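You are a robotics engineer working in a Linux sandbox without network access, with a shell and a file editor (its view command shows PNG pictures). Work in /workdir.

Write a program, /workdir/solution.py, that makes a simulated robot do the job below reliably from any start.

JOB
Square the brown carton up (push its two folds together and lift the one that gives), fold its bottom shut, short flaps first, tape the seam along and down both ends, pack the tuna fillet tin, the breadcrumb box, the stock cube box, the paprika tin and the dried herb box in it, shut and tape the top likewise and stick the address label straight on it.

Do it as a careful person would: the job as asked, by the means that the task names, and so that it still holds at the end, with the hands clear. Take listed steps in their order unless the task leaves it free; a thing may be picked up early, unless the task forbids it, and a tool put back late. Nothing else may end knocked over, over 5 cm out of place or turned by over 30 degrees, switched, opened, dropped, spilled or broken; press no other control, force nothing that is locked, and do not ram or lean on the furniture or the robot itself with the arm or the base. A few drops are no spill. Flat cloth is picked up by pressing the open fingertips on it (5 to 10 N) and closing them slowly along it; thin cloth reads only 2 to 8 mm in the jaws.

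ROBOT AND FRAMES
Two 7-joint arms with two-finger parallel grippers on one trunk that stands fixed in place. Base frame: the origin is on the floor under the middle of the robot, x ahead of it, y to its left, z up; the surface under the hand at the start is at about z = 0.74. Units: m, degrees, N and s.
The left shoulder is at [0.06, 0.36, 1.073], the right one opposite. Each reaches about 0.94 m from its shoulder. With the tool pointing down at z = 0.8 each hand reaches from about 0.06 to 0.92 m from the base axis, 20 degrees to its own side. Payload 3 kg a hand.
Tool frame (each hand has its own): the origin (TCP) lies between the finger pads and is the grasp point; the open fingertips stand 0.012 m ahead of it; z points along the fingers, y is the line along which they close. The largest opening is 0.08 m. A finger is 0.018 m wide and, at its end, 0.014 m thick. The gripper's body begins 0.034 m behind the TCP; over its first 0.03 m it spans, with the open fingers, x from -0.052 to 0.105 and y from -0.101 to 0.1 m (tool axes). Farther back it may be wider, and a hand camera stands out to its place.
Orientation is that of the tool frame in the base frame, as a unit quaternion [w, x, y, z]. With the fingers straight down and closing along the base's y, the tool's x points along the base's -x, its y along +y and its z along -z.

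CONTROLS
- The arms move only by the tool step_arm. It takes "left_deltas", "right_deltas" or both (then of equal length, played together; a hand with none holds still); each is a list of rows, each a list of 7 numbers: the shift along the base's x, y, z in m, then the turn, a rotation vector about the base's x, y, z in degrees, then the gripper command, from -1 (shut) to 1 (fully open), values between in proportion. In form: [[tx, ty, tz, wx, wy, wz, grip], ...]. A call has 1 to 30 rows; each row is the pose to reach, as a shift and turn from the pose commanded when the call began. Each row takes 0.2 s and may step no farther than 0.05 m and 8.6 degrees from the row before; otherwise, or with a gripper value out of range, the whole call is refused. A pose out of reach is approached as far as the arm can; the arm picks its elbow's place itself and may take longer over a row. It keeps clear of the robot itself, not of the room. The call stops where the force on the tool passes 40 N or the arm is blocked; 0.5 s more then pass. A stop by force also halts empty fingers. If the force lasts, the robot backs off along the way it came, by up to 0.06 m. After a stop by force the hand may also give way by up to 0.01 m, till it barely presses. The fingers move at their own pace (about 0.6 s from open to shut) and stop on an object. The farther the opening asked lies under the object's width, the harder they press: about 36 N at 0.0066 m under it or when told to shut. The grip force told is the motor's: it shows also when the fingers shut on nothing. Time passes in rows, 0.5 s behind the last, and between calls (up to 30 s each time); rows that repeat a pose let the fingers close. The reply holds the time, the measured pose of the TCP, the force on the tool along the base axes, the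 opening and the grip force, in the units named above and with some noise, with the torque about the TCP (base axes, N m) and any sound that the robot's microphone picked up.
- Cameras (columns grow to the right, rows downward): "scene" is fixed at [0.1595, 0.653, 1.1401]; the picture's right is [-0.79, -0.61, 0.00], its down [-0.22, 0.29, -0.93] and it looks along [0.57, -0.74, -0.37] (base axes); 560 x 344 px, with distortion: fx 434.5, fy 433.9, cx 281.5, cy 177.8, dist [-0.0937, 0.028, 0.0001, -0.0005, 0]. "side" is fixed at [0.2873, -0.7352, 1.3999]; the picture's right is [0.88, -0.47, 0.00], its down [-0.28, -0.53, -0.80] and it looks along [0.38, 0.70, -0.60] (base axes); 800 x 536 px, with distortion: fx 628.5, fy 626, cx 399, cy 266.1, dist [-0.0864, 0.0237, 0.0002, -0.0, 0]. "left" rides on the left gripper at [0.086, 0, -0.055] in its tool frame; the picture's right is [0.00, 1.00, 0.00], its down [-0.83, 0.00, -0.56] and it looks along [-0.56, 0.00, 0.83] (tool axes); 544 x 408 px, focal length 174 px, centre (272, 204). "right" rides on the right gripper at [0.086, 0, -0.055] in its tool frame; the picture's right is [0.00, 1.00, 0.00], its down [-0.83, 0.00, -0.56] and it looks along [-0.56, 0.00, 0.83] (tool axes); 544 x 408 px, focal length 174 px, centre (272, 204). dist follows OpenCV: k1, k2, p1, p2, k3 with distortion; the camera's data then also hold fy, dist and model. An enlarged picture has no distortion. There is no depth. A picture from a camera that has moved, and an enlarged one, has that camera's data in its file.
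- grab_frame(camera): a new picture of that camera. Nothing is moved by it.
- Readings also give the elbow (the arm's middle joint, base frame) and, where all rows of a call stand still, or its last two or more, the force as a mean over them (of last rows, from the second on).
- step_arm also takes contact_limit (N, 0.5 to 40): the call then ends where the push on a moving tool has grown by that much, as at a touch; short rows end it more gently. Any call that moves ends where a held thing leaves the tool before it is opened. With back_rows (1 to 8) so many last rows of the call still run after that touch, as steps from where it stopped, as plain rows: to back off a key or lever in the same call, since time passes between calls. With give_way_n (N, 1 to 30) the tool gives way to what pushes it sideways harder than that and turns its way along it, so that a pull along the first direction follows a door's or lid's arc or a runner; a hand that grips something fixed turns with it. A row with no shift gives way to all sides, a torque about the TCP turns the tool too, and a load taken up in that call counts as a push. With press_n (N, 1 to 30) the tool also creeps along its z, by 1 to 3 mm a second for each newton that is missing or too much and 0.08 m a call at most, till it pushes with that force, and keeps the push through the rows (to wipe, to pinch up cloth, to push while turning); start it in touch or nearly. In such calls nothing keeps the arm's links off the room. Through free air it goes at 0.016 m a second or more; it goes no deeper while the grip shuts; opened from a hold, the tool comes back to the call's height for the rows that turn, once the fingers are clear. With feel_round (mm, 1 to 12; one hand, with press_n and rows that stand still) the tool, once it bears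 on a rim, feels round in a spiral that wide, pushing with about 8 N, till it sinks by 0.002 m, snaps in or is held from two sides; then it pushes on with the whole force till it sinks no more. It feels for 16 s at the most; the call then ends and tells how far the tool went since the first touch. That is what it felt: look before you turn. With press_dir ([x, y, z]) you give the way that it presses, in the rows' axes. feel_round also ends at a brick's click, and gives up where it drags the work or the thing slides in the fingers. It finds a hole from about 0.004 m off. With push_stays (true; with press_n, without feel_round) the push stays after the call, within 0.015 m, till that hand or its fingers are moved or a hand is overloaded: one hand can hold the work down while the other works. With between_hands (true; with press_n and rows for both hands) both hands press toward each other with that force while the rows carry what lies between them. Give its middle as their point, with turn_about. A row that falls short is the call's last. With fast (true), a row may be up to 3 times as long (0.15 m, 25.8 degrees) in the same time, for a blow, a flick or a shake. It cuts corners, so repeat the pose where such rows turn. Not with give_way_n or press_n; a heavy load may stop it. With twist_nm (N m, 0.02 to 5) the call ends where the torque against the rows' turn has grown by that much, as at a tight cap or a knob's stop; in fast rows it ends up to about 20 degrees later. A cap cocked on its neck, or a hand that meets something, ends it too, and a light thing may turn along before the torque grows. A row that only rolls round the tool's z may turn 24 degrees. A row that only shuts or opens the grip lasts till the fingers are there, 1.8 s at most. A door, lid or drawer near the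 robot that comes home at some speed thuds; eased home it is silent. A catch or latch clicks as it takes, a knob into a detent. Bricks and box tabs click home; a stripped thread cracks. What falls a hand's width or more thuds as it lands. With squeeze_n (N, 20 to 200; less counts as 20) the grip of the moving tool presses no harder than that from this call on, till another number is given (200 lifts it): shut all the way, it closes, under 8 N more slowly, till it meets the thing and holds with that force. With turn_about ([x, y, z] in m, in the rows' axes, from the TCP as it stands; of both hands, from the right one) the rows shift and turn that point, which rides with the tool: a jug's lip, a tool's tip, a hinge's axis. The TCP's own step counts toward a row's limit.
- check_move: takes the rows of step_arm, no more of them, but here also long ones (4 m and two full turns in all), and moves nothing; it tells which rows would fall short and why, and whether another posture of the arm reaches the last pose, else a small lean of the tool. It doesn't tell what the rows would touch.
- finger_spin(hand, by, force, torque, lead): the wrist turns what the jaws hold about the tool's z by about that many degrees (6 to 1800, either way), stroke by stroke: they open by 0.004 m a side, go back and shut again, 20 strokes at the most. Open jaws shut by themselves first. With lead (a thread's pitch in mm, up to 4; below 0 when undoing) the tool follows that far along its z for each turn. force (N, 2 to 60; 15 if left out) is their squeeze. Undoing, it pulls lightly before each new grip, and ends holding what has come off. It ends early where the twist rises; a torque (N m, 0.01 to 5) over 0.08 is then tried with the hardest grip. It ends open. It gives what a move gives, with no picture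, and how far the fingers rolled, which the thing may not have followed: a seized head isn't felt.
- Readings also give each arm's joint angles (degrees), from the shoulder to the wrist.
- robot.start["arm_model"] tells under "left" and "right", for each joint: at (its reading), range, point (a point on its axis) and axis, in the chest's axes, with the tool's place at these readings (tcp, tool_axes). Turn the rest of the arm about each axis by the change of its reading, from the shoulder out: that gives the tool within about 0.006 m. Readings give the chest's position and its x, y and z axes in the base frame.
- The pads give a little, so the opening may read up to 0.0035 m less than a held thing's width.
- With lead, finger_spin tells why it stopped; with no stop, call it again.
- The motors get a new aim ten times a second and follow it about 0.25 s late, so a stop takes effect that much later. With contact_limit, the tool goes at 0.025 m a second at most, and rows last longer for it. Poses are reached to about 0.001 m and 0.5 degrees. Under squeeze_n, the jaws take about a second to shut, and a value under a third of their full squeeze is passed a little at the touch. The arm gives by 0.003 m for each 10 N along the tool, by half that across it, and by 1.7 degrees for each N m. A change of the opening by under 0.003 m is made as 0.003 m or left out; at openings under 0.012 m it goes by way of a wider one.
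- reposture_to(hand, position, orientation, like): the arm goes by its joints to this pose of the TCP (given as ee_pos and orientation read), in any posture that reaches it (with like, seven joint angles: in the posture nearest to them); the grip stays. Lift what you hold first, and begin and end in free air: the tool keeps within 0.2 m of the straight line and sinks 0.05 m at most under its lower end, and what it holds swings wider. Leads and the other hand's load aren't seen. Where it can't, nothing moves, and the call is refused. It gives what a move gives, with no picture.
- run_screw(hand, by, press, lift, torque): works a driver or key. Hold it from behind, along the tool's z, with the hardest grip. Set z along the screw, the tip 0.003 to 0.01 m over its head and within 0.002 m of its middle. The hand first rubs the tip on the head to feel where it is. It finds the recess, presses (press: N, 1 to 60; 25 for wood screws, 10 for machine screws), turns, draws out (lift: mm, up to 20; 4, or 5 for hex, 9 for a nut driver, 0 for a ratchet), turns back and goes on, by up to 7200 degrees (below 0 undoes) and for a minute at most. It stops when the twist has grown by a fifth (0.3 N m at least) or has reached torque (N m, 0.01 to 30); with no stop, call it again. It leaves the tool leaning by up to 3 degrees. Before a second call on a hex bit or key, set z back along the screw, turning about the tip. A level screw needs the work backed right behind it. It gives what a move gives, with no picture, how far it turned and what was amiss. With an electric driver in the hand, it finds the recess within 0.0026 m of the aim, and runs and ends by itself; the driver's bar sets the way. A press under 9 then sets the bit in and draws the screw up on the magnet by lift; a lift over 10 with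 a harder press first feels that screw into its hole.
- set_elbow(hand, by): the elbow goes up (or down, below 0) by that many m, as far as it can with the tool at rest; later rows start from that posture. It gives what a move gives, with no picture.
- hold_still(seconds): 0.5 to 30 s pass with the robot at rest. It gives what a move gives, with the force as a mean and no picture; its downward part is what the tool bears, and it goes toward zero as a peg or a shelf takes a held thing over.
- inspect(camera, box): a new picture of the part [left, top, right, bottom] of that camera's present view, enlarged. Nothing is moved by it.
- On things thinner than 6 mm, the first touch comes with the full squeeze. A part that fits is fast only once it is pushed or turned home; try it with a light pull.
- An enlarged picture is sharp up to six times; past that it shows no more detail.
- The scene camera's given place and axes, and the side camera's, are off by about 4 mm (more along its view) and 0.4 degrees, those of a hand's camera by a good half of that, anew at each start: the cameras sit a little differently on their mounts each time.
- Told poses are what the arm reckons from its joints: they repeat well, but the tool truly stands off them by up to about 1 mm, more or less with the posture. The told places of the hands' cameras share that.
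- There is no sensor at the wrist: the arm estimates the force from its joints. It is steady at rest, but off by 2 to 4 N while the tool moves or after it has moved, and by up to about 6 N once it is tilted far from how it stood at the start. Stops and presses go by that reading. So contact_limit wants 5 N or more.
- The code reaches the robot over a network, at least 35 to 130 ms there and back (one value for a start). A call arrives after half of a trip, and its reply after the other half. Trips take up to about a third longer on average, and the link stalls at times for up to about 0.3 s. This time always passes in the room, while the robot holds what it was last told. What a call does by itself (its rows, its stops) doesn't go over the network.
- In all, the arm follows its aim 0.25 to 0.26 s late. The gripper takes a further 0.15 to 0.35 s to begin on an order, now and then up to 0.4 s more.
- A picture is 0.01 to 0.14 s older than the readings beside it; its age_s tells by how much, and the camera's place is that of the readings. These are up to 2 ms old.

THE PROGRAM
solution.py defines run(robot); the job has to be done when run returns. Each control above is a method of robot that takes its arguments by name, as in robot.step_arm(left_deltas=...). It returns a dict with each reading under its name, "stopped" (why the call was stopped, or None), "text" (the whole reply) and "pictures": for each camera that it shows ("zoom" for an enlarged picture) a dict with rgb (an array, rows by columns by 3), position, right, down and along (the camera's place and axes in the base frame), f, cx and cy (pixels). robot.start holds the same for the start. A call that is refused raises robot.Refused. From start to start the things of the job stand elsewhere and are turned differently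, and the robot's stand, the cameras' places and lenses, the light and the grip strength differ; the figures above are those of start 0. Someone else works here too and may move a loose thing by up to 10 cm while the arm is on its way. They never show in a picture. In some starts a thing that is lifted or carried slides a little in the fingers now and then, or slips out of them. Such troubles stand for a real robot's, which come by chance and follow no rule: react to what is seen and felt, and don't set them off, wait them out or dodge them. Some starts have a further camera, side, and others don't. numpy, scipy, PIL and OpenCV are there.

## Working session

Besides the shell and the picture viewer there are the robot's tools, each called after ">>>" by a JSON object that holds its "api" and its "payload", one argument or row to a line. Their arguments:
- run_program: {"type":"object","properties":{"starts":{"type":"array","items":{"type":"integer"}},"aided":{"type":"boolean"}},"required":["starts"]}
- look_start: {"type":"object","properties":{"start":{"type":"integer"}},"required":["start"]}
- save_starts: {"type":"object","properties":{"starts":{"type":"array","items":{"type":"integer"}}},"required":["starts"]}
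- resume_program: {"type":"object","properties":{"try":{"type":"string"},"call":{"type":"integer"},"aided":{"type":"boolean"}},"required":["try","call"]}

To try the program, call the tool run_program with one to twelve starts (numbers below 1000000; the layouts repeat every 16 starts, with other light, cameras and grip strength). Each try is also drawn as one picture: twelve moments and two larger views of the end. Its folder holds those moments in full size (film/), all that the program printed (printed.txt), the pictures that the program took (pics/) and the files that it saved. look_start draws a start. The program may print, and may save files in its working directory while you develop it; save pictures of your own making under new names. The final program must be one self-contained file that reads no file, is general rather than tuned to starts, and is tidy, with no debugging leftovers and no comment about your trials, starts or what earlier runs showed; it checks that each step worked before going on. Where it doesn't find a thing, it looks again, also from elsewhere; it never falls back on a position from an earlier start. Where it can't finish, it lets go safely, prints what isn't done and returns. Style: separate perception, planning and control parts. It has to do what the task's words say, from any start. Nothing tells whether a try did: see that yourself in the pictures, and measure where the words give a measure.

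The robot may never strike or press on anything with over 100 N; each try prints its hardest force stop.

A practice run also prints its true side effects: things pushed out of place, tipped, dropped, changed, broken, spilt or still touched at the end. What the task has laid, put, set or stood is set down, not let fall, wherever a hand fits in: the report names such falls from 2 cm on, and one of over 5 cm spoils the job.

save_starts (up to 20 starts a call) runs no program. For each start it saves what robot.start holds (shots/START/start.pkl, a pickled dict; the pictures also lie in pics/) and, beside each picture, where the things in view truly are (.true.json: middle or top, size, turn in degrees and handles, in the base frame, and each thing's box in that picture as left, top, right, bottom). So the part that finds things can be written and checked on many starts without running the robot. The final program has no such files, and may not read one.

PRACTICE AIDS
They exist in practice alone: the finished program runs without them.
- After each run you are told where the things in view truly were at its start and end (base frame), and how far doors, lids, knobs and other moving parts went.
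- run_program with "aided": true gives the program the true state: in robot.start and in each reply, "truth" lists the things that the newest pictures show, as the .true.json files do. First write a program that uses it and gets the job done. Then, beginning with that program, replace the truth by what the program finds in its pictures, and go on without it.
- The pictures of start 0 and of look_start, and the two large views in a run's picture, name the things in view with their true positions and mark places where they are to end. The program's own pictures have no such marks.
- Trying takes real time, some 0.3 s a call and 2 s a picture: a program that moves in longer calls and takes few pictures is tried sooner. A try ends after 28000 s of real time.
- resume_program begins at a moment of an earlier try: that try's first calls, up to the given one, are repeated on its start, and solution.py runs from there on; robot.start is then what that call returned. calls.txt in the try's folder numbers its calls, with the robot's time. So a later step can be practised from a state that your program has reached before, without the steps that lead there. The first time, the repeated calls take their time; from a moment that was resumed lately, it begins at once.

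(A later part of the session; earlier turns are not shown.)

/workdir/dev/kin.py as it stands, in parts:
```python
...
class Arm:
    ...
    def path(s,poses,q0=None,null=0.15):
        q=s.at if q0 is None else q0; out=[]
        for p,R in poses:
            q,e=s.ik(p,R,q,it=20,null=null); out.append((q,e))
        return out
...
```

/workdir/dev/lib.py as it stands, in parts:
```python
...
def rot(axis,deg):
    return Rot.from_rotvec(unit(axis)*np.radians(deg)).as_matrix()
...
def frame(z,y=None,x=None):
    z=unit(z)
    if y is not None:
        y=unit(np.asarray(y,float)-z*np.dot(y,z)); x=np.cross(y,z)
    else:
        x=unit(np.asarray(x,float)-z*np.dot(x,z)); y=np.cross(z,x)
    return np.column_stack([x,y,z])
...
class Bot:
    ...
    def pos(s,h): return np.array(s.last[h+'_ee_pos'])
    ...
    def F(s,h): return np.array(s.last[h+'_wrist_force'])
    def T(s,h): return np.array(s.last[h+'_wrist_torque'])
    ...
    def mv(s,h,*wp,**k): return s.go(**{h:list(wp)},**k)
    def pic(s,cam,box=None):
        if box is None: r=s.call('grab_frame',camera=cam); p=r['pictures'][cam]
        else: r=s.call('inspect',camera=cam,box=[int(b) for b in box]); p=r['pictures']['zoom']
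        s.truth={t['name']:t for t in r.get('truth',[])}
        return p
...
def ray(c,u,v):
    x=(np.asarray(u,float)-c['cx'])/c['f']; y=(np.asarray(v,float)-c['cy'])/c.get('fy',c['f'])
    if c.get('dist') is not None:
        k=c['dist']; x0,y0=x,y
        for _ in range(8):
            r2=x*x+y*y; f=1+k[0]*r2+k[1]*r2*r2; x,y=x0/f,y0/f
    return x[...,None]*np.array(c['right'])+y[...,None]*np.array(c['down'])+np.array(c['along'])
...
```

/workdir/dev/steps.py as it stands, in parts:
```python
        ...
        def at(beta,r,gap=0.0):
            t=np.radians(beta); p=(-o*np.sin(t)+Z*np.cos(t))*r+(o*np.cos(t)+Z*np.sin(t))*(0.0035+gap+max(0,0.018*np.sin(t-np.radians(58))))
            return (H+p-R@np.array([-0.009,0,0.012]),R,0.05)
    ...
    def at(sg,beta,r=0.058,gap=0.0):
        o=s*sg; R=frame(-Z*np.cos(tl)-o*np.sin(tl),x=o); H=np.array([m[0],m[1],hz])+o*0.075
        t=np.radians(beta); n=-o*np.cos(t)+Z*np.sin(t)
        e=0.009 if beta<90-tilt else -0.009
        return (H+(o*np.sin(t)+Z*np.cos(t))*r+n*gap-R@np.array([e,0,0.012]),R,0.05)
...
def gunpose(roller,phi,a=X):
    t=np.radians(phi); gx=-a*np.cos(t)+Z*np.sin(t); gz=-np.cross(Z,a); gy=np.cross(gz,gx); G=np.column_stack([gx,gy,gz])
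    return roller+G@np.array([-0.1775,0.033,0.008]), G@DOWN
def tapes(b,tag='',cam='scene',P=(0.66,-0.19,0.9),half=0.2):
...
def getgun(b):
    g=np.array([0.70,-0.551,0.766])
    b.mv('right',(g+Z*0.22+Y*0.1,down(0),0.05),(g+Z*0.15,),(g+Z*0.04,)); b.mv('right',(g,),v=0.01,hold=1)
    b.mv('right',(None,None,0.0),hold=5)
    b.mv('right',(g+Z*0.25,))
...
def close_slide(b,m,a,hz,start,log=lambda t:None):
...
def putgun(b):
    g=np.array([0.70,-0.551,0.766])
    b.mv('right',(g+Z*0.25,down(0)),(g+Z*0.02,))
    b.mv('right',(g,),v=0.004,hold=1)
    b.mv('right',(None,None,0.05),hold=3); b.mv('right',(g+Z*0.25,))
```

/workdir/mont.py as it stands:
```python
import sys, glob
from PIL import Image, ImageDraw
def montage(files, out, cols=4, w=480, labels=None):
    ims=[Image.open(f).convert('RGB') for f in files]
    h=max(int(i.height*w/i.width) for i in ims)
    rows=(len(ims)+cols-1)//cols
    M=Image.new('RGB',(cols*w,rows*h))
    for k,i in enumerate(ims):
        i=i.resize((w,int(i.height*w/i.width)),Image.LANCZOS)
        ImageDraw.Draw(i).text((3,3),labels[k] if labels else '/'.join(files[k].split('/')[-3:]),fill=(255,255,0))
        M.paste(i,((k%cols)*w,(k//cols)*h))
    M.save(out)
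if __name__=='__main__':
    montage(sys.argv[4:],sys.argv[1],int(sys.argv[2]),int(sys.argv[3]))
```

```bash
cd /workdir; cut -c1-200 runs/048_start0/printed.txt | head -12; ls runs/048_start0/pics | grep zoom.png | tr '\n' ' '; python3 mont.py v/a.png 3 600 $(ls runs/048_start0/pics/*zoom.png | tail -9)
```

```text
3 held[] FL [-0.4  0.1  0. ] FR [0.4 1.3 4.4] C [0.664, -0.113, 0.789] -1.0 90 BaBo=90 BaT=-87.1 BaW=92.5 FBo=90 LBo=89.7 LT=88.4 LW=87.5 RBo=89.7 RT=88.4 
6 30[] FL [-1.6  1.   0.1] FR [0.4 1.7 3.7] C [0.663, -0.113, 0.789] -1.0 90 BaBo=90 BaT=-87.1 BaW=92.5 FBo=90 FT=28.4 LBo=89.7 LT=88.8 LW=87.5 RT=88.8 
8 90[] FL [-2.2  2.4  5. ] FR [0.6 1.7 1.6] C [0.664, -0.114, 0.789] -1.0 90 BaBo=90 BaT=-87.1 BaW=92.5 FBo=90 FT=85.2 LBo=89.7 LT=89.6 LW=87.5 RT=89.2 
12 30[] FL [-0.4  1.3  3.2] FR [ 1.3 -2.  -0.2] C [0.664, -0.114, 0.789] -1.0 90 BaBo=90 BaT=30 BaW=92.5 FBo=90 FT=85.8 LBo=89.7 LT=89.6 LW=87.5 RT=89.2 
14 90[] FL [-0.2  1.1  3.1] FR [ 0.1 -1.   4. ] C [0.664, -0.114, 0.789] -1.0 90 BaBo=90 BaT=86.4 BaW=92.5 FBo=90 FT=85.9 LT=89.6 RBo=89.7 RT=89.6 RW=87.5 
17 slid[] FL [-1.  -2.6  0.9] FR [0.8 0.3 6.3] C [0.664, -0.114, 0.789] -1.0 90 BaT=90.3 BaW=92.5 FT=86.1 LBo=89.7 LT=90 LW=87.5 RBo=89.7 RT=90 RW=87.5 
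19 both[] FL [-1.1  0.   7.3] FR [ 0.3 -0.6  6.4] C [0.664, -0.114, 0.789] -1.0 90 BaT=90.3 BaW=92.5 FT=90.3 LBo=89.7 LT=90 LW=87.5 RBo=89.7 RT=90 RW=87.5 
21 free[] FL [-1.2  0.8  8.5] FR [ 0.2  2.5 -2.7] C [0.664, -0.114, 0.789] -1.0 90 BaBo=90 BaT=90.1 BaW=92.5 FBo=90 FT=90.1 LBo=89.7 LT=89.8 LW=87.5 RT=89.8 
   upright [ 0.666 -0.191  0.789] -1.0 92.5 {'left top flap': 89.8, 'front top flap': 90.1, 'back top flap': 90.1, 'left bottom flap': 89.7, 'front bottom flap': 90.0, 'back bottom flap': 90.0, 'right
   SHORT 28 ['right hand out of reach, approached as far as the arm can: row 8 (row 8: the arm is stretched; short by 0.015 m and 7.0 degrees)'] [[-24.1, 64.0, 20.2, 26.8, 15.8, 117.4, 23.7]]
33 far['heard: rip'] FL [-1.4 -0.2  8.8] FR [ 5.1  1.2 -5.8] C [0.664, -0.114, 0.789] -1.0 90 BaBo=90 BaT=90.3 BaW=92.5 FBo=90 FT=90.3 LBo=89.7 LT=90 LW=87.5 
35 up['heard: rip'] FL [-1.3 -0.4  8.8] FR [ 3.3  2.2 -8.2] C [0.664, -0.114, 0.789] -1.0 90 BaBo=90 BaT=90.3 BaW=92.5 FBo=90 FT=90.3 LBo=89.7 LT=90 LW=87.5 
276_zoom.png 279_zoom.png 281_zoom.png 286_zoom.png 288_zoom.png 291_zoom.png 293_zoom.png 295_zoom.png 296_zoom.png 297_zoom.png 309_zoom.png 311_zoom.png 313_zoom.png 315_zoom.png 318_zoom.png 320_zoom.png 323_zoom.png 325_zoom.png 327_zoom.png 329_zoom.png 331_zoom.png 338_zoom.png 339_zoom.png 
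```

View /workdir/v/a.png

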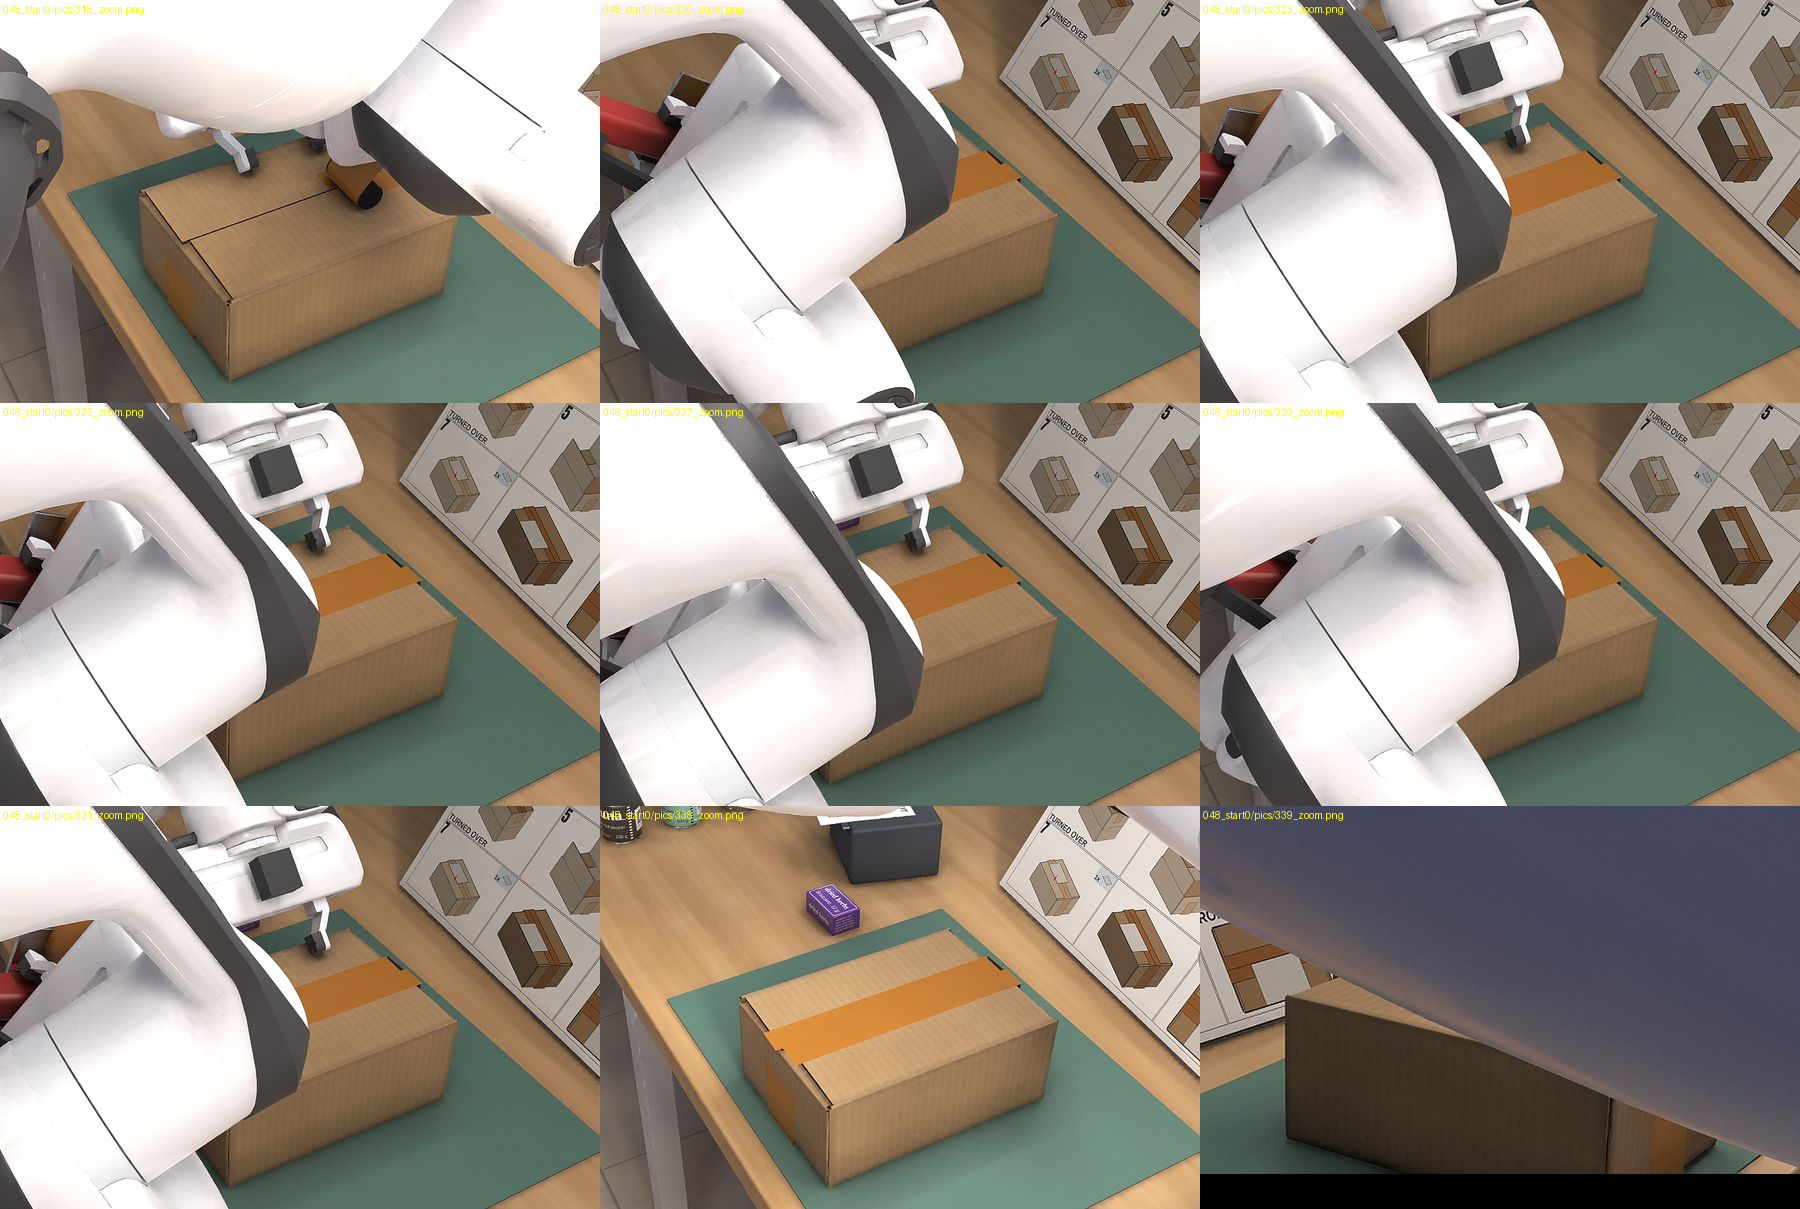

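```bash
cd /workdir
cat > solution.py <<'EOF'
import sys; sys.path.insert(0,'/workdir/dev')
from steps import *
def run(robot):
    b=Bot(robot); b.verbose=False
    a=rot(Z,-1)@X; s=np.cross(Z,a); c=np.array([0.666,-0.191,0.8383]); g=lambda p,phi=-95:gunpose(p,phi,a)
    def log(t):
        hd=[l for l in b.last['text'].split('\n') if 'hear' in l.lower()]; print(t,b.F('right'),b.T('right'),b.last['right_opening'],hd,b.last['stopped']); b.pic('right'); b.at('left',np.array([0.55,-0.19,0.84]),0.1)
    n=c-a*0.1118; F=-140; log('start')
    b.mv('right',g(n+a*0.02+Z*0.006,F),v=0.008,w=4); log('near')
    b.mv('right',g(n-a*0.004+Z*0.006,F),g(n-a*0.024+Z*0.0,F),g(n-a*0.026-Z*0.022,F),v=0.004); log('edge')
    for d in (0.018,0.012,0.006):
        b.mv('right',g(n-a*d-Z*0.022,F),v=0.003,hold=2); log(d)
    b.mv('right',g(n-a*0.006-Z*0.05,F),v=0.005); log('down')
    b.mv('right',g(n-a*0.006-Z*0.05,-128),w=3,hold=2); log('cut')
    b.mv('right',g(n-a*0.05-Z*0.05,-128),v=0.01); log('away')
    b.mv('right',g(n-a*0.05+Z*0.07-s*0.2,-128)); log('off')
    b.at('side',np.array([0.56,-0.19,0.8]),0.1)
    b.at('scene',np.array([0.56,-0.19,0.8]),0.1)
EOF
```

```text
(no output)
```

>>> {"api": "resume_program", "payload": {
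  "try": "048_start0",
  "call": 263,
  "aided": true
}}

```text
start 0: the program ran to its end; ended at 515 s after 31 calls; force stops 0; side effects: rk carton front top is still touched; rk gun is still touched; picture: runs/049_start0/film.png
truly, at the start (base frame, m): brown carton middle [0.739, -0.123, 0.744], turned -105.0 degrees; tuna fillet tin middle [0.571, 0.208, 0.753], turned 135.0 degrees; brown carton inside top [0.701, -0.113, 0.82], turned -105.0 degrees; breadcrumb box middle [0.733, 0.211, 0.756], turned 93.0 degrees; stock cube box middle [0.557, 0.097, 0.752], turned -92.0 degrees; paprika tin middle [0.637, 0.083, 0.755], turned -93.0 degrees; dried herb box middle [0.75, 0.07, 0.753], turned -89.0 degrees; address label middle [0.843, 0.168, 0.815], turned -107.0 degrees; brown carton back bottom flap middle [0.621, -0.247, 0.753], turned to 0.0 degrees (shut 90.0, open 0.0); brown carton right bottom flap middle [0.616, -0.282, 0.746], turned to -0.0 degrees (shut 90.0, open 0.0); brown carton front bottom flap middle [0.658, -0.102, 0.744], turned to 0.0 degrees (shut 90.0, open 0.0); slim hot pepper tuna can middle [0.605, 0.363, 0.768], turned -65.0 degrees; brown carton left bottom flap middle [0.671, -0.069, 0.75], turned to 0.0 degrees (shut 90.0, open 0.0); brown carton back wall middle [0.702, -0.268, 0.753], turned to 178.0 degrees (shut 90.0, open 0.0); brown carton right wall middle [0.693, -0.302, 0.746], turned to 2.0 degrees (shut 90.0, open 0.0); slim sweet corn tuna can middle [0.605, 0.445, 0.768], turned -125.0 degrees
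truly, at the end (base frame, m): brown carton middle [0.669, -0.115, 0.789], turned 0.0 degrees; tuna fillet tin middle [0.726, -0.192, 0.763], turned 180.0 degrees; breadcrumb box middle [0.625, -0.19, 0.766], turned 2.0 degrees; stock cube box middle [0.739, -0.192, 0.788], turned -90.0 degrees; paprika tin middle [0.666, -0.191, 0.793], turned -88.0 degrees; dried herb box middle [0.75, 0.07, 0.753], turned -89.0 degrees; address label middle [0.843, 0.168, 0.815], turned -107.0 degrees; brown carton front top flap middle [0.67, -0.153, 0.835], turned to 90.2 degrees (shut 90.0, open 0.0); red tape gun middle [0.454, -0.4, 1.038], turned -4.0 degrees; brown carton right top flap middle [0.747, -0.193, 0.831], turned to 89.9 degrees (shut 90.0, open 0.0); brown carton back top flap middle [0.677, -0.23, 0.835], turned to 90.2 degrees (shut 90.0, open 0.0); brown carton left top flap middle [0.6, -0.191, 0.831], turned to 89.9 degrees (shut 90.0, open 0.0); brown carton right wall middle [0.785, -0.191, 0.789], turned to 87.5 degrees (shut 90.0, open 0.0); brown carton right bottom flap middle [0.747, -0.193, 0.747], turned to 89.7 degrees (shut 90.0, open 0.0); brown carton back wall middle [0.677, -0.269, 0.789], turned to 92.5 degrees (shut 90.0, open 0.0); brown carton left wall middle [0.561, -0.193, 0.789], turned to 87.5 degrees (shut 90.0, open 0.0)
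truly, parts that move: brown carton back bottom flap turns from 90 (shut) to 0 (open) degrees: 0 at the start, 0 to 90 on the way, 90 at the end; brown carton right bottom flap turns from 90 (shut) to 0 (open) degrees: -0 at the start, -0 to 89.7 on the way, 89.7 at the end; brown carton front bottom flap turns from 90 (shut) to 0 (open) degrees: 0 at the start, 0 to 90 on the way, 90 at the end; brown carton left bottom flap turns from 90 (shut) to 0 (open) degrees: 0 at the start, 0 to 89.7 on the way, 89.7 at the end; brown carton back wall turns from 90 (shut) to 0 (open) degrees: 178 at the start, 92.5 to 178 on the way, 92.5 at the end; brown carton right wall turns from 90 (shut) to 0 (open) degrees: 2 at the start, 2 to 87.5 on the way, 87.5 at the end; brown carton right top flap turns from 90 (shut) to 0 (open) degrees: 54.4 at the start, 54.4 to 90 on the way, 89.9 at the end; brown carton front top flap turns from 90 (shut) to 0 (open) degrees: -87.3 at the start, -87.3 to 90.3 on the way, 90.2 at the end
start [ 1.4  3.7 11.4] [ 0.04 -0.67 -0.14] 0.0263 [] None
near [0.2 1.5 0.6] [-0.13 -0.39 -0.2 ] 0.0245 ['heard: rip, rip, rip'] None
edge [ 0.3  3.  -4.8] [-0.06  0.21 -0.15] 0.022 ['heard: snap'] None
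0.018 [-2.4  1.9 -4.4] [-0.16  0.12 -0.49] 0.022 [] None
0.012 [-1.5  1.3 -4.8] [-0.09  0.28 -0.29] 0.022 [] None
0.006 [-5.1  2.9 -3.9] [-0.12  0.72 -0.31] 0.022 [] None
down [-4.7  1.8 -1.8] [-0.17  0.73 -0.2 ] 0.022 [] None
cut [-6.2  1.7 -2.7] [ 0.09  0.51 -0.35] 0.022 [] None
away [ 1.5  1.5 -5.4] [-0.01  0.2  -0.04] 0.022 [] None
off [-0.1  4.  -5.5] [ 0.13  0.17 -0.2 ] 0.022 [] None
```

```bash
cd /workdir; ls runs/049_start0/pics | grep png | tr '\n' ' '; python3 mont.py v/a.png 4 480 $(ls runs/049_start0/pics/*right.png | head -4) $(ls runs/049_start0/pics/*zoom.png | head -6)  $(ls runs/049_start0/pics/*zoom.png | tail -2)
```

```text
320_zoom.png 321_right.png 322_zoom.png 324_right.png 325_zoom.png 328_right.png 329_zoom.png 331_right.png 332_zoom.png 334_right.png 335_zoom.png 337_right.png 338_zoom.png 340_right.png 341_zoom.png 343_right.png 344_zoom.png 346_right.png 347_zoom.png 349_right.png 350_zoom.png 351_zoom.png 352_zoom.png 
```

View /workdir/v/a.png

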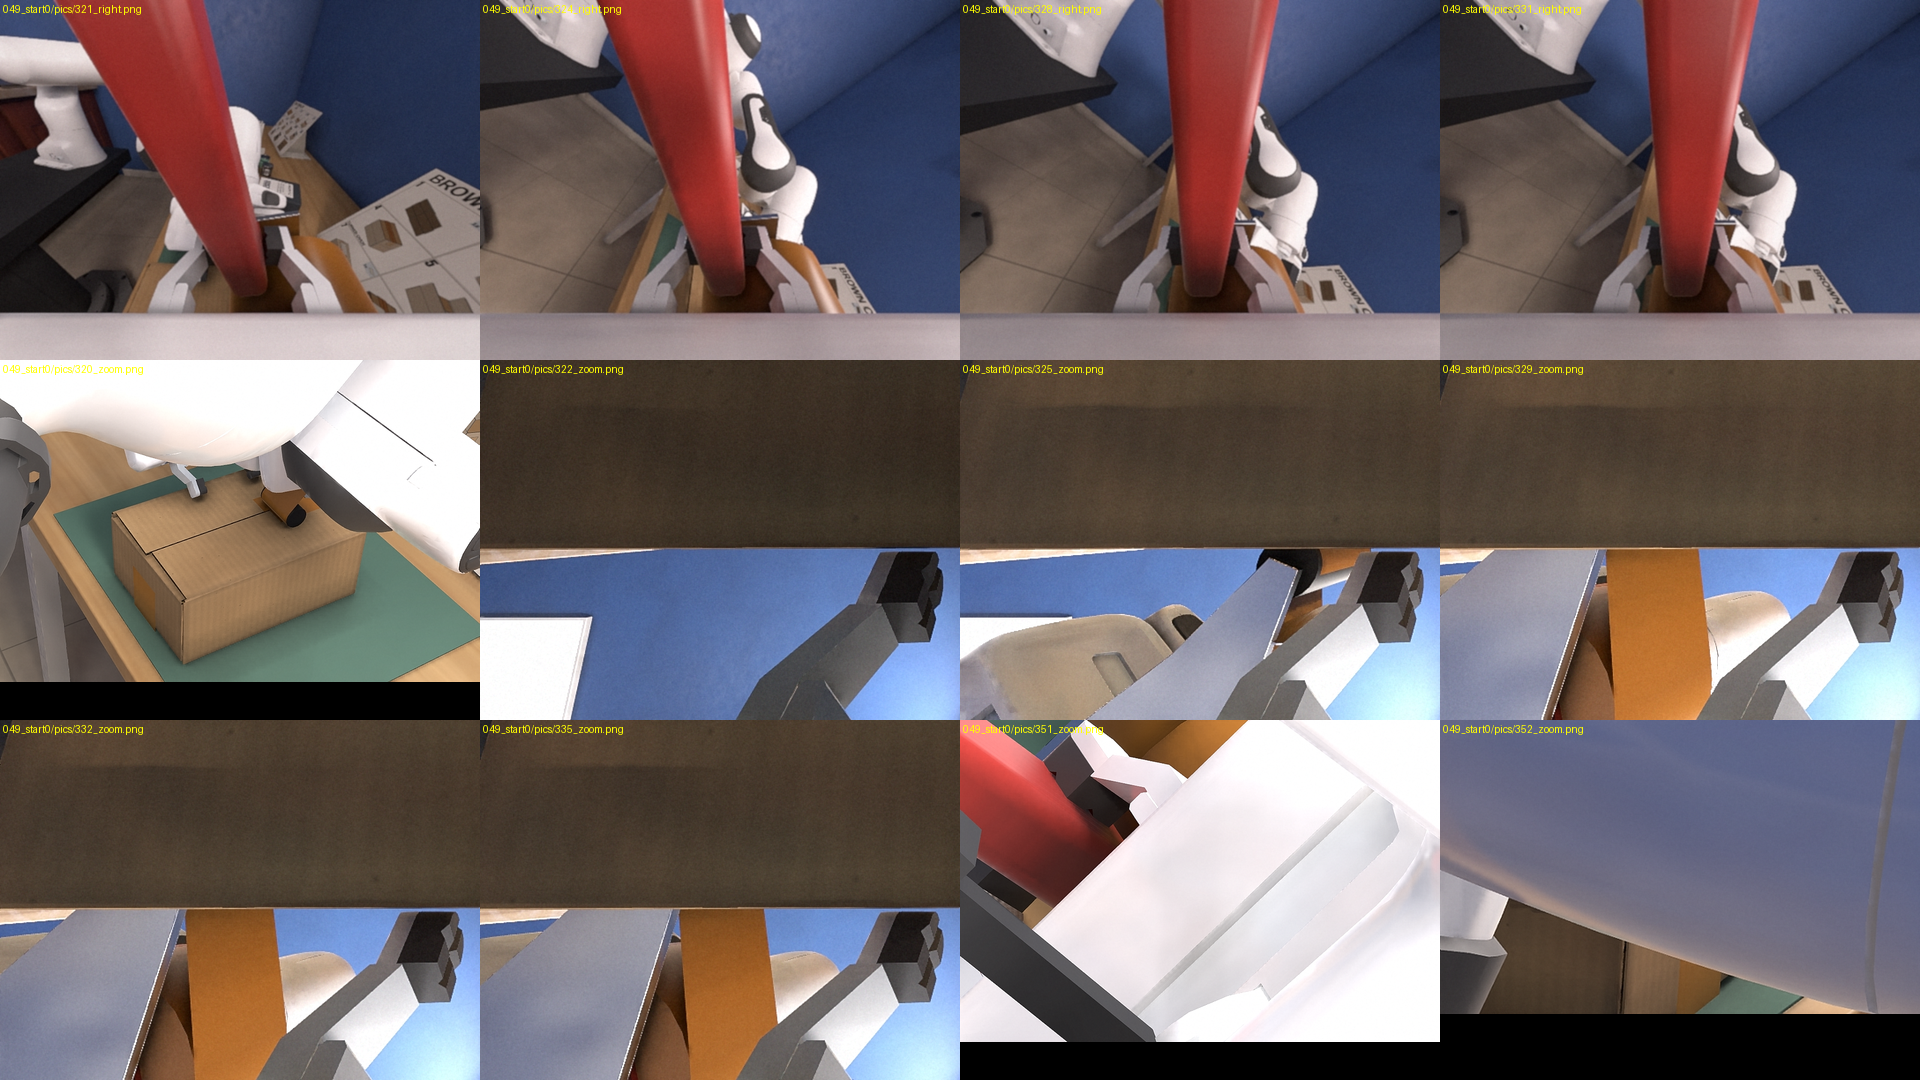

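```bash
cd /workdir; python3 - <<'EOF'
s=open('dev/steps.py').read()
s=s.replace("np.array([-0.1775,0.033,0.008])","np.array([-0.1805,0.036,-0.002])")
s+='''
def handle_angle(b):
    p=b.pic('right'); im=p['rgb'].astype(float); red=(im[...,0]>1.8*im[...,1])&(im[...,0]>1.8*im[...,2])&(im[...,1]<1.35*im[...,2])&(im[...,0]>40)
    R=b.R('right'); P=b.pos('right'); pts=[]
    for v in range(20,230,10):
        u=np.nonzero(red[v])[0]
        if len(u)<20: continue
        d=ray(p,np.array([(np.percentile(u,2)+np.percentile(u,98))/2]),np.array([v]))[0]@R; c=(np.array(p['position'])-P)@R
        pts.append(c+d*(-0.016-c[2])/d[2])
    pts=np.array(pts); k=np.polyfit(pts[:,0],pts[:,1],1)
    return np.degrees(np.arctan(k[0])),k[1]
def roller(b):
    d,y=handle_angle(b); R=b.R('right')
    return b.pos('right')+R@(rot(Z,d)@np.array([-0.1805,-0.036,-0.002])),d
'''
open('dev/steps.py','w').write(s)
EOF
cat > solution.py <<'EOF'
import sys; sys.path.insert(0,'/workdir/dev')
from steps import *
def run(robot):
    b=Bot(robot); b.verbose=False
    a=rot(Z,-1)@X; s=np.cross(Z,a); c=np.array([0.666,-0.191,0.8368]); g=lambda p,phi=-95:gunpose(p,phi,a)
    n=c-a*0.1118; F=-140
    def log(t):
        hd=[l[7:] for l in b.last['text'].split('\n') if 'hear' in l.lower()]; F_,T_=b.F('right'),b.T('right'); r,d=roller(b)
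        print(t,F_[[0,2]],T_[1],b.last['right_opening'],'roller',((r-n)*1000).round(0),'pry',d.round(1),hd,b.last['stopped'] or '')
    log('start')
    b.mv('right',g(n+a*0.12+Z*0.016,-100),v=0.005); log('lift')
    b.mv('right',g(n+a*0.11+Z*0.008,-110),v=0.005); log('on')
    b.mv('right',g(n+a*0.06+Z*0.007,-125),v=0.008,w=4); log('mid')
    b.mv('right',g(n+a*0.03+Z*0.006,F),v=0.008,w=4); log('near')
    for x,z in ((20,6),(12,6),(4,6),(-4,6),(-10,4),(-14,0),(-17,-5),(-17,-10),(-17,-15),(-17,-20),(-17,-25),(-17,-30),(-17,-35),(-17,-40)):
        b.mv('right',g(n+a*x/1000+Z*z/1000,F),v=0.004); log((x,z))
EOF
```

```text
(no output)
```

>>> {"api": "resume_program", "payload": {
  "try": "048_start0",
  "call": 263,
  "aided": true
}}

```text
start 0: the program ran to its end; ended at 516 s after 37 calls; force stops 0; side effects: rk carton front top is still touched; rk gun is still touched; picture: runs/050_start0/film.png
truly, at the start (base frame, m): brown carton middle [0.739, -0.123, 0.744], turned -105.0 degrees; tuna fillet tin middle [0.571, 0.208, 0.753], turned 135.0 degrees; brown carton inside top [0.701, -0.113, 0.82], turned -105.0 degrees; breadcrumb box middle [0.733, 0.211, 0.756], turned 93.0 degrees; stock cube box middle [0.557, 0.097, 0.752], turned -92.0 degrees; paprika tin middle [0.637, 0.083, 0.755], turned -93.0 degrees; dried herb box middle [0.75, 0.07, 0.753], turned -89.0 degrees; address label middle [0.843, 0.168, 0.815], turned -107.0 degrees; brown carton back bottom flap middle [0.621, -0.247, 0.753], turned to 0.0 degrees (shut 90.0, open 0.0); brown carton right bottom flap middle [0.616, -0.282, 0.746], turned to -0.0 degrees (shut 90.0, open 0.0); brown carton front bottom flap middle [0.658, -0.102, 0.744], turned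 to 0.0 degrees (shut 90.0, open 0.0); slim hot pepper tuna can middle [0.605, 0.363, 0.768], turned -65.0 degrees; brown carton left bottom flap middle [0.671, -0.069, 0.75], turned to 0.0 degrees (shut 90.0, open 0.0); brown carton back wall middle [0.702, -0.268, 0.753], turned to 178.0 degrees (shut 90.0, open 0.0); brown carton right wall middle [0.693, -0.302, 0.746], turned to 2.0 degrees (shut 90.0, open 0.0); slim sweet corn tuna can middle [0.605, 0.445, 0.768], turned -125.0 degrees
truly, at the end (base frame, m): brown carton middle [0.664, -0.114, 0.789], turned -1.0 degrees; dried herb box middle [0.75, 0.07, 0.753], turned -89.0 degrees; address label middle [0.843, 0.168, 0.815], turned -107.0 degrees; brown carton front top flap middle [0.663, -0.152, 0.835], turned to 90.3 degrees (shut 90.0, open 0.0); red tape gun middle [0.462, -0.189, 0.94], turned 0.0 degrees; brown carton back top flap middle [0.669, -0.23, 0.835], turned to 90.3 degrees (shut 90.0, open 0.0); brown carton left top flap middle [0.592, -0.188, 0.831], turned to 90.0 degrees (shut 90.0, open 0.0); brown carton front bottom flap middle [0.663, -0.152, 0.744], turned to 90.0 degrees (shut 90.0, open 0.0); brown carton back bottom flap middle [0.669, -0.23, 0.744], turned to 90.0 degrees (shut 90.0, open 0.0); brown carton back wall middle [0.668, -0.268, 0.789], turned to 92.5 degrees (shut 90.0, open 0.0); brown carton left wall middle [0.554, -0.19, 0.789], turned to 87.5 degrees (shut 90.0, open 0.0); carton leaflet middle [1.031, -0.187, 0.873], turned -96.0 degrees; label feeder middle [0.868, 0.16, 0.777], turned -107.0 degrees
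truly, parts that move: brown carton back bottom flap turns from 90 (shut) to 0 (open) degrees: 0 at the start, 0 to 90 on the way, 90 at the end; brown carton right bottom flap turns from 90 (shut) to 0 (open) degrees: -0 at the start, -0 to -0 on the way, -0 at the end; brown carton front bottom flap turns from 90 (shut) to 0 (open) degrees: 0 at the start, 0 to 90 on the way, 90 at the end; brown carton left bottom flap turns from 90 (shut) to 0 (open) degrees: 0 at the start, 0 to 0 on the way, 0 at the end; brown carton back wall turns from 90 (shut) to 0 (open) degrees: 178 at the start, 92.5 to 178 on the way, 92.5 at the end; brown carton right wall turns from 90 (shut) to 0 (open) degrees: 2 at the start, 2 to 2 on the way, 2 at the end; brown carton front top flap turns from 90 (shut) to 0 (open) degrees: 90.3 at the start, 90.3 to 90.3 on the way, 90.3 at the end; brown carton back top flap turns from 90 (shut) to 0 (open) degrees: 90.3 at the start, 90.3 to 90.3 on the way, 90.3 at the end
start [ 1.4 11.4] -0.67 0.0263 roller [137. -12.  13.] pry -6.2 [] 
lift [0.5 2.6] -0.07 0.022 roller [102.  -2.  13.] pry 3.7 ['rip'] 
on [ 0.3 23.9] -0.72 0.022 roller [171.  -3.  32.] pry -20.1 [] 
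mid [2.8 2.7] -0.65 0.0234 roller [95. -2. 23.] pry -13.0 ['rip'] 
near [ 2.8 -1.4] -0.46 0.0234 roller [40. -2. 10.] pry -5.4 ['rip, rip'] 
(20, 6) [2.4 0. ] -0.37 0.0234 roller [30. -2. 10.] pry -5.4 ['rip'] 
(12, 6) [2.1 1.3] -0.5 0.0234 roller [21. -2.  9.] pry -5.1 [] 
(4, 6) [1.2 1.1] -0.44 0.0234 roller [14. -2.  9.] pry -5.1 ['rip'] 
(-4, 6) [0.4 0.3] -0.49 0.0234 roller [ 5. -2.  9.] pry -4.8 [] 
(-10, 4) [2.9 2. ] -0.9 0.0234 roller [ 1. -2.  9.] pry -4.9 [] 
(-14, 0) [1.9 7. ] -1.26 0.0238 roller [ 0. -1.  8.] pry -5.6 [] 
(-17, -5) [0.2 8.5] -1.28 0.0245 roller [ 1. -1.  8.] pry -7.4 [] 
(-17, -10) [-2.4 11.1] -1.27 0.0252 roller [ 6. -0.  8.] pry -9.6 [] 
(-17, -15) [-1.7 10.2] -1.38 0.0256 roller [11. -2.  9.] pry -11.6 [] 
(-17, -20) [-1.4  8.4] -1.5 0.0266 roller [14. -1.  9.] pry -13.3 [] 
(-17, -25) [-0.3  9.5] -1.56 0.0274 roller [18. -2.  8.] pry -15.2 [] 
(-17, -30) [-1.4 11.8] -1.98 0.0274 roller [20. -2.  9.] pry -15.8 ['rip'] 
(-17, -35) [-2.6 12. ] -2.26 0.0284 roller [25. -4. 11.] pry -18.2 [] 
(-17, -40) [-2.4 13.1] -2.4 0.0292 roller [28. -4. 10.] pry -19.2 []
```

```bash
cd /workdir; python3 - <<'EOF'
s=open('solution.py').read()
i=s.index("    log('start')")
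s=s[:i]+'''    b.mv('right',g(n+a*0.12+Z*0.018,-100),v=0.005); log('lift')
    b.mv('right',g(n+a*0.12+Z*0.018,-125),v=0.005); log('lean')
    b.mv('right',g(n+a*0.11+Z*0.008,-125),v=0.005); log('on')
    b.mv('right',g(n+a*0.06+Z*0.008,-125),v=0.008,w=4); log('mid')
    b.mv('right',g(n+a*0.03+Z*0.008,F),v=0.008,w=4); log('near')
    for x,z in ((15,8),(0,8),(-2,14),(-10,12),(-15,5),(-16,-5),(-16,-10),(-16,-15),(-16,-20),(-16,-25),(-16,-30),(-16,-35),(-16,-40),(-16,-45)):
        b.mv('right',g(n+a*x/1000+Z*z/1000,F),v=0.004); log((x,z))
'''
open('solution.py','w').write(s)
EOF
```

```text
(no output)
```

>>> {"api": "resume_program", "payload": {
  "try": "048_start0",
  "call": 263,
  "aided": true
}}

```text
start 0: the program ran to its end; ended at 519 s after 38 calls; force stops 0; side effects: rk carton front top is still touched; rk gun is still touched; picture: runs/051_start0/film.png
truly, at the start (base frame, m): brown carton middle [0.739, -0.123, 0.744], turned -105.0 degrees; tuna fillet tin middle [0.571, 0.208, 0.753], turned 135.0 degrees; brown carton inside top [0.701, -0.113, 0.82], turned -105.0 degrees; breadcrumb box middle [0.733, 0.211, 0.756], turned 93.0 degrees; stock cube box middle [0.557, 0.097, 0.752], turned -92.0 degrees; paprika tin middle [0.637, 0.083, 0.755], turned -93.0 degrees; dried herb box middle [0.75, 0.07, 0.753], turned -89.0 degrees; address label middle [0.843, 0.168, 0.815], turned -107.0 degrees; brown carton back bottom flap middle [0.621, -0.247, 0.753], turned to 0.0 degrees (shut 90.0, open 0.0); brown carton right bottom flap middle [0.616, -0.282, 0.746], turned to -0.0 degrees (shut 90.0, open 0.0); brown carton front bottom flap middle [0.658, -0.102, 0.744], turned to 0.0 degrees (shut 90.0, open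 0.0); slim hot pepper tuna can middle [0.605, 0.363, 0.768], turned -65.0 degrees; brown carton left bottom flap middle [0.671, -0.069, 0.75], turned to 0.0 degrees (shut 90.0, open 0.0); brown carton back wall middle [0.702, -0.268, 0.753], turned to 178.0 degrees (shut 90.0, open 0.0); brown carton right wall middle [0.693, -0.302, 0.746], turned to 2.0 degrees (shut 90.0, open 0.0); slim sweet corn tuna can middle [0.605, 0.445, 0.768], turned -125.0 degrees
truly, at the end (base frame, m): brown carton middle [0.664, -0.114, 0.789], turned -1.0 degrees; dried herb box middle [0.75, 0.07, 0.753], turned -89.0 degrees; address label middle [0.843, 0.168, 0.815], turned -107.0 degrees; brown carton front top flap middle [0.663, -0.152, 0.835], turned to 90.3 degrees (shut 90.0, open 0.0); red tape gun middle [0.463, -0.189, 0.915], turned -1.0 degrees; brown carton back top flap middle [0.669, -0.23, 0.835], turned to 90.2 degrees (shut 90.0, open 0.0); brown carton left top flap middle [0.592, -0.188, 0.831], turned to 90.0 degrees (shut 90.0, open 0.0); brown carton front bottom flap middle [0.663, -0.152, 0.744], turned to 90.0 degrees (shut 90.0, open 0.0); brown carton back bottom flap middle [0.669, -0.23, 0.744], turned to 90.0 degrees (shut 90.0, open 0.0); brown carton back wall middle [0.668, -0.268, 0.789], turned to 92.5 degrees (shut 90.0, open 0.0); brown carton left wall middle [0.554, -0.19, 0.789], turned to 87.5 degrees (shut 90.0, open 0.0); carton leaflet middle [1.031, -0.187, 0.873], turned -96.0 degrees; label feeder middle [0.868, 0.16, 0.777], turned -107.0 degrees
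truly, parts that move: brown carton back bottom flap turns from 90 (shut) to 0 (open) degrees: 0 at the start, 0 to 90 on the way, 90 at the end; brown carton right bottom flap turns from 90 (shut) to 0 (open) degrees: -0 at the start, -0 to -0 on the way, -0 at the end; brown carton front bottom flap turns from 90 (shut) to 0 (open) degrees: 0 at the start, 0 to 90 on the way, 90 at the end; brown carton left bottom flap turns from 90 (shut) to 0 (open) degrees: 0 at the start, 0 to 0 on the way, 0 at the end; brown carton back wall turns from 90 (shut) to 0 (open) degrees: 178 at the start, 92.5 to 178 on the way, 92.5 at the end; brown carton right wall turns from 90 (shut) to 0 (open) degrees: 2 at the start, 2 to 2 on the way, 2 at the end; brown carton front top flap turns from 90 (shut) to 0 (open) degrees: 90.3 at the start, 90.3 to 90.3 on the way, 90.3 at the end; brown carton back top flap turns from 90 (shut) to 0 (open) degrees: 90.3 at the start, 90.2 to 90.3 on the way, 90.2 at the end
lift [-0.4  2. ] 0.13 0.022 roller [104.  -3.  13.] pry 2.8 ['rip'] 
lean [1.9 0.3] -0.3 0.022 roller [121.  -3.  14.] pry -1.6 [] 
on [-2.3 14.6] -1.06 0.0223 roller [122.  -2.  13.] pry -4.0 [] 
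mid [3.1 4.8] -1.06 0.023 roller [88. -2. 21.] pry -9.9 ['rip'] 
near [1.7 3.2] -0.7 0.023 roller [38. -2. 10.] pry -3.9 ['rip, rip'] 
(15, 8) [0.9 2.2] -0.82 0.023 roller [24. -1. 10.] pry -4.3 ['rip'] 
(0, 8) [0.1 2.5] -0.72 0.023 roller [ 8. -1. 10.] pry -4.2 ['rip'] 
(-2, 14) [ 0.8 -2.2] -0.33 0.0223 roller [ 1. -1. 10.] pry -2.5 [] 
(-10, 12) [ 2.3 -5.3] 0.13 0.022 roller [-15.  -1.   3.] pry -0.6 [] 
(-15, 5) [ 0.9 -3.1] 0.17 0.022 roller [-18.  -1.  -4.] pry -0.7 [] 
(-16, -5) [ 1.  -4.5] 0.19 0.022 roller [-19.  -1. -13.] pry -1.0 [] 
(-16, -10) [ 0.2 -2.4] 0.19 0.022 roller [-19.  -1. -18.] pry -1.0 [] 
(-16, -15) [-0.5 -3.1] 0.25 0.022 roller [-20.  -1. -23.] pry -0.8 [] 
(-16, -20) [-0.5 -2.1] 0.27 0.022 roller [-19.  -1. -28.] pry -0.8 [] 
(-16, -25) [-0.6 -3.4] 0.18 0.022 roller [-20.  -1. -34.] pry -0.6 [] 
(-16, -30) [ 0.5 -3.4] 0.14 0.022 roller [-20.  -1. -39.] pry -0.5 [] 
(-16, -35) [ 1.7 -4.1] 0.13 0.022 roller [-20.  -1. -44.] pry -0.5 [] 
(-16, -40) [ 0.7 -4.2] 0.2 0.022 roller [-19.  -1. -48.] pry -0.9 [] 
(-16, -45) [ 0.7 -3.6] 0.19 0.022 roller [-19.  -1. -53.] pry -0.9 []
```

```bash
cd /workdir
cat > solution.py <<'EOF'
import sys; sys.path.insert(0,'/workdir/dev')
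from steps import *
def run(robot):
    b=Bot(robot); b.verbose=False
    a=rot(Z,-1)@X; s=np.cross(Z,a); c=np.array([0.666,-0.191,0.8368]); g=lambda p,phi=-95:gunpose(p,phi,a)
    n=c-a*0.1118; F=-140
    def log(t):
        hd=[l[7:] for l in b.last['text'].split('\n') if 'hear' in l.lower()]; F_,T_=b.F('right'),b.T('right'); r,d=roller(b)
        print(t,F_[[0,2]],T_[1],b.last['right_opening'],'roller',((r-n)*1000).round(0),'pry',d.round(1),hd,b.last['stopped'] or '')
    getgun(b); log('free')
    R=frame(-Z-s,x=s); P=c+s*0.055+a*0.02-R@np.array([0.009,0,0.012])
    b.mv('left',(P+Z*0.05+s*0.06,R,0.06),(P+Z*0.01,)); b.mv('left',(P-Z*0.004,),v=0.004,hold=1)
    b.mv('right',g(n+a*0.05+Z*0.08-s*0.15,F),g(n+a*0.05+Z*0.03,F)); log('over')
    for x,z in ((50,12),(50,9),(50,6),(25,6),(3,6),(3,14),(-10,14),(-18,5),(-18,-16),(-13,-16),(-10,-16),(-7,-16),(-4,-16),(-4,-30),(-4,-45)):
        b.mv('right',g(n+a*x/1000+Z*z/1000,F),v=0.005); log((x,z))
    for phi in (-135,-130,-125):
        b.mv('right',g(n-a*0.004-Z*0.045,phi),w=3); log(phi)
    b.mv('right',g(n-a*0.05-Z*0.045,-128),v=0.01); log('away')
    b.mv('right',g(n-a*0.05+Z*0.07-s*0.2,-128)); log('off')
    b.mv('left',(b.pos('left')+Z*0.05+s*0.05,),(b.pos('left')+Z*0.15+s*0.2,))
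    putgun(b)
    b.at('side',np.array([0.56,-0.19,0.8]),0.1)
EOF
```

```text
(no output)
```

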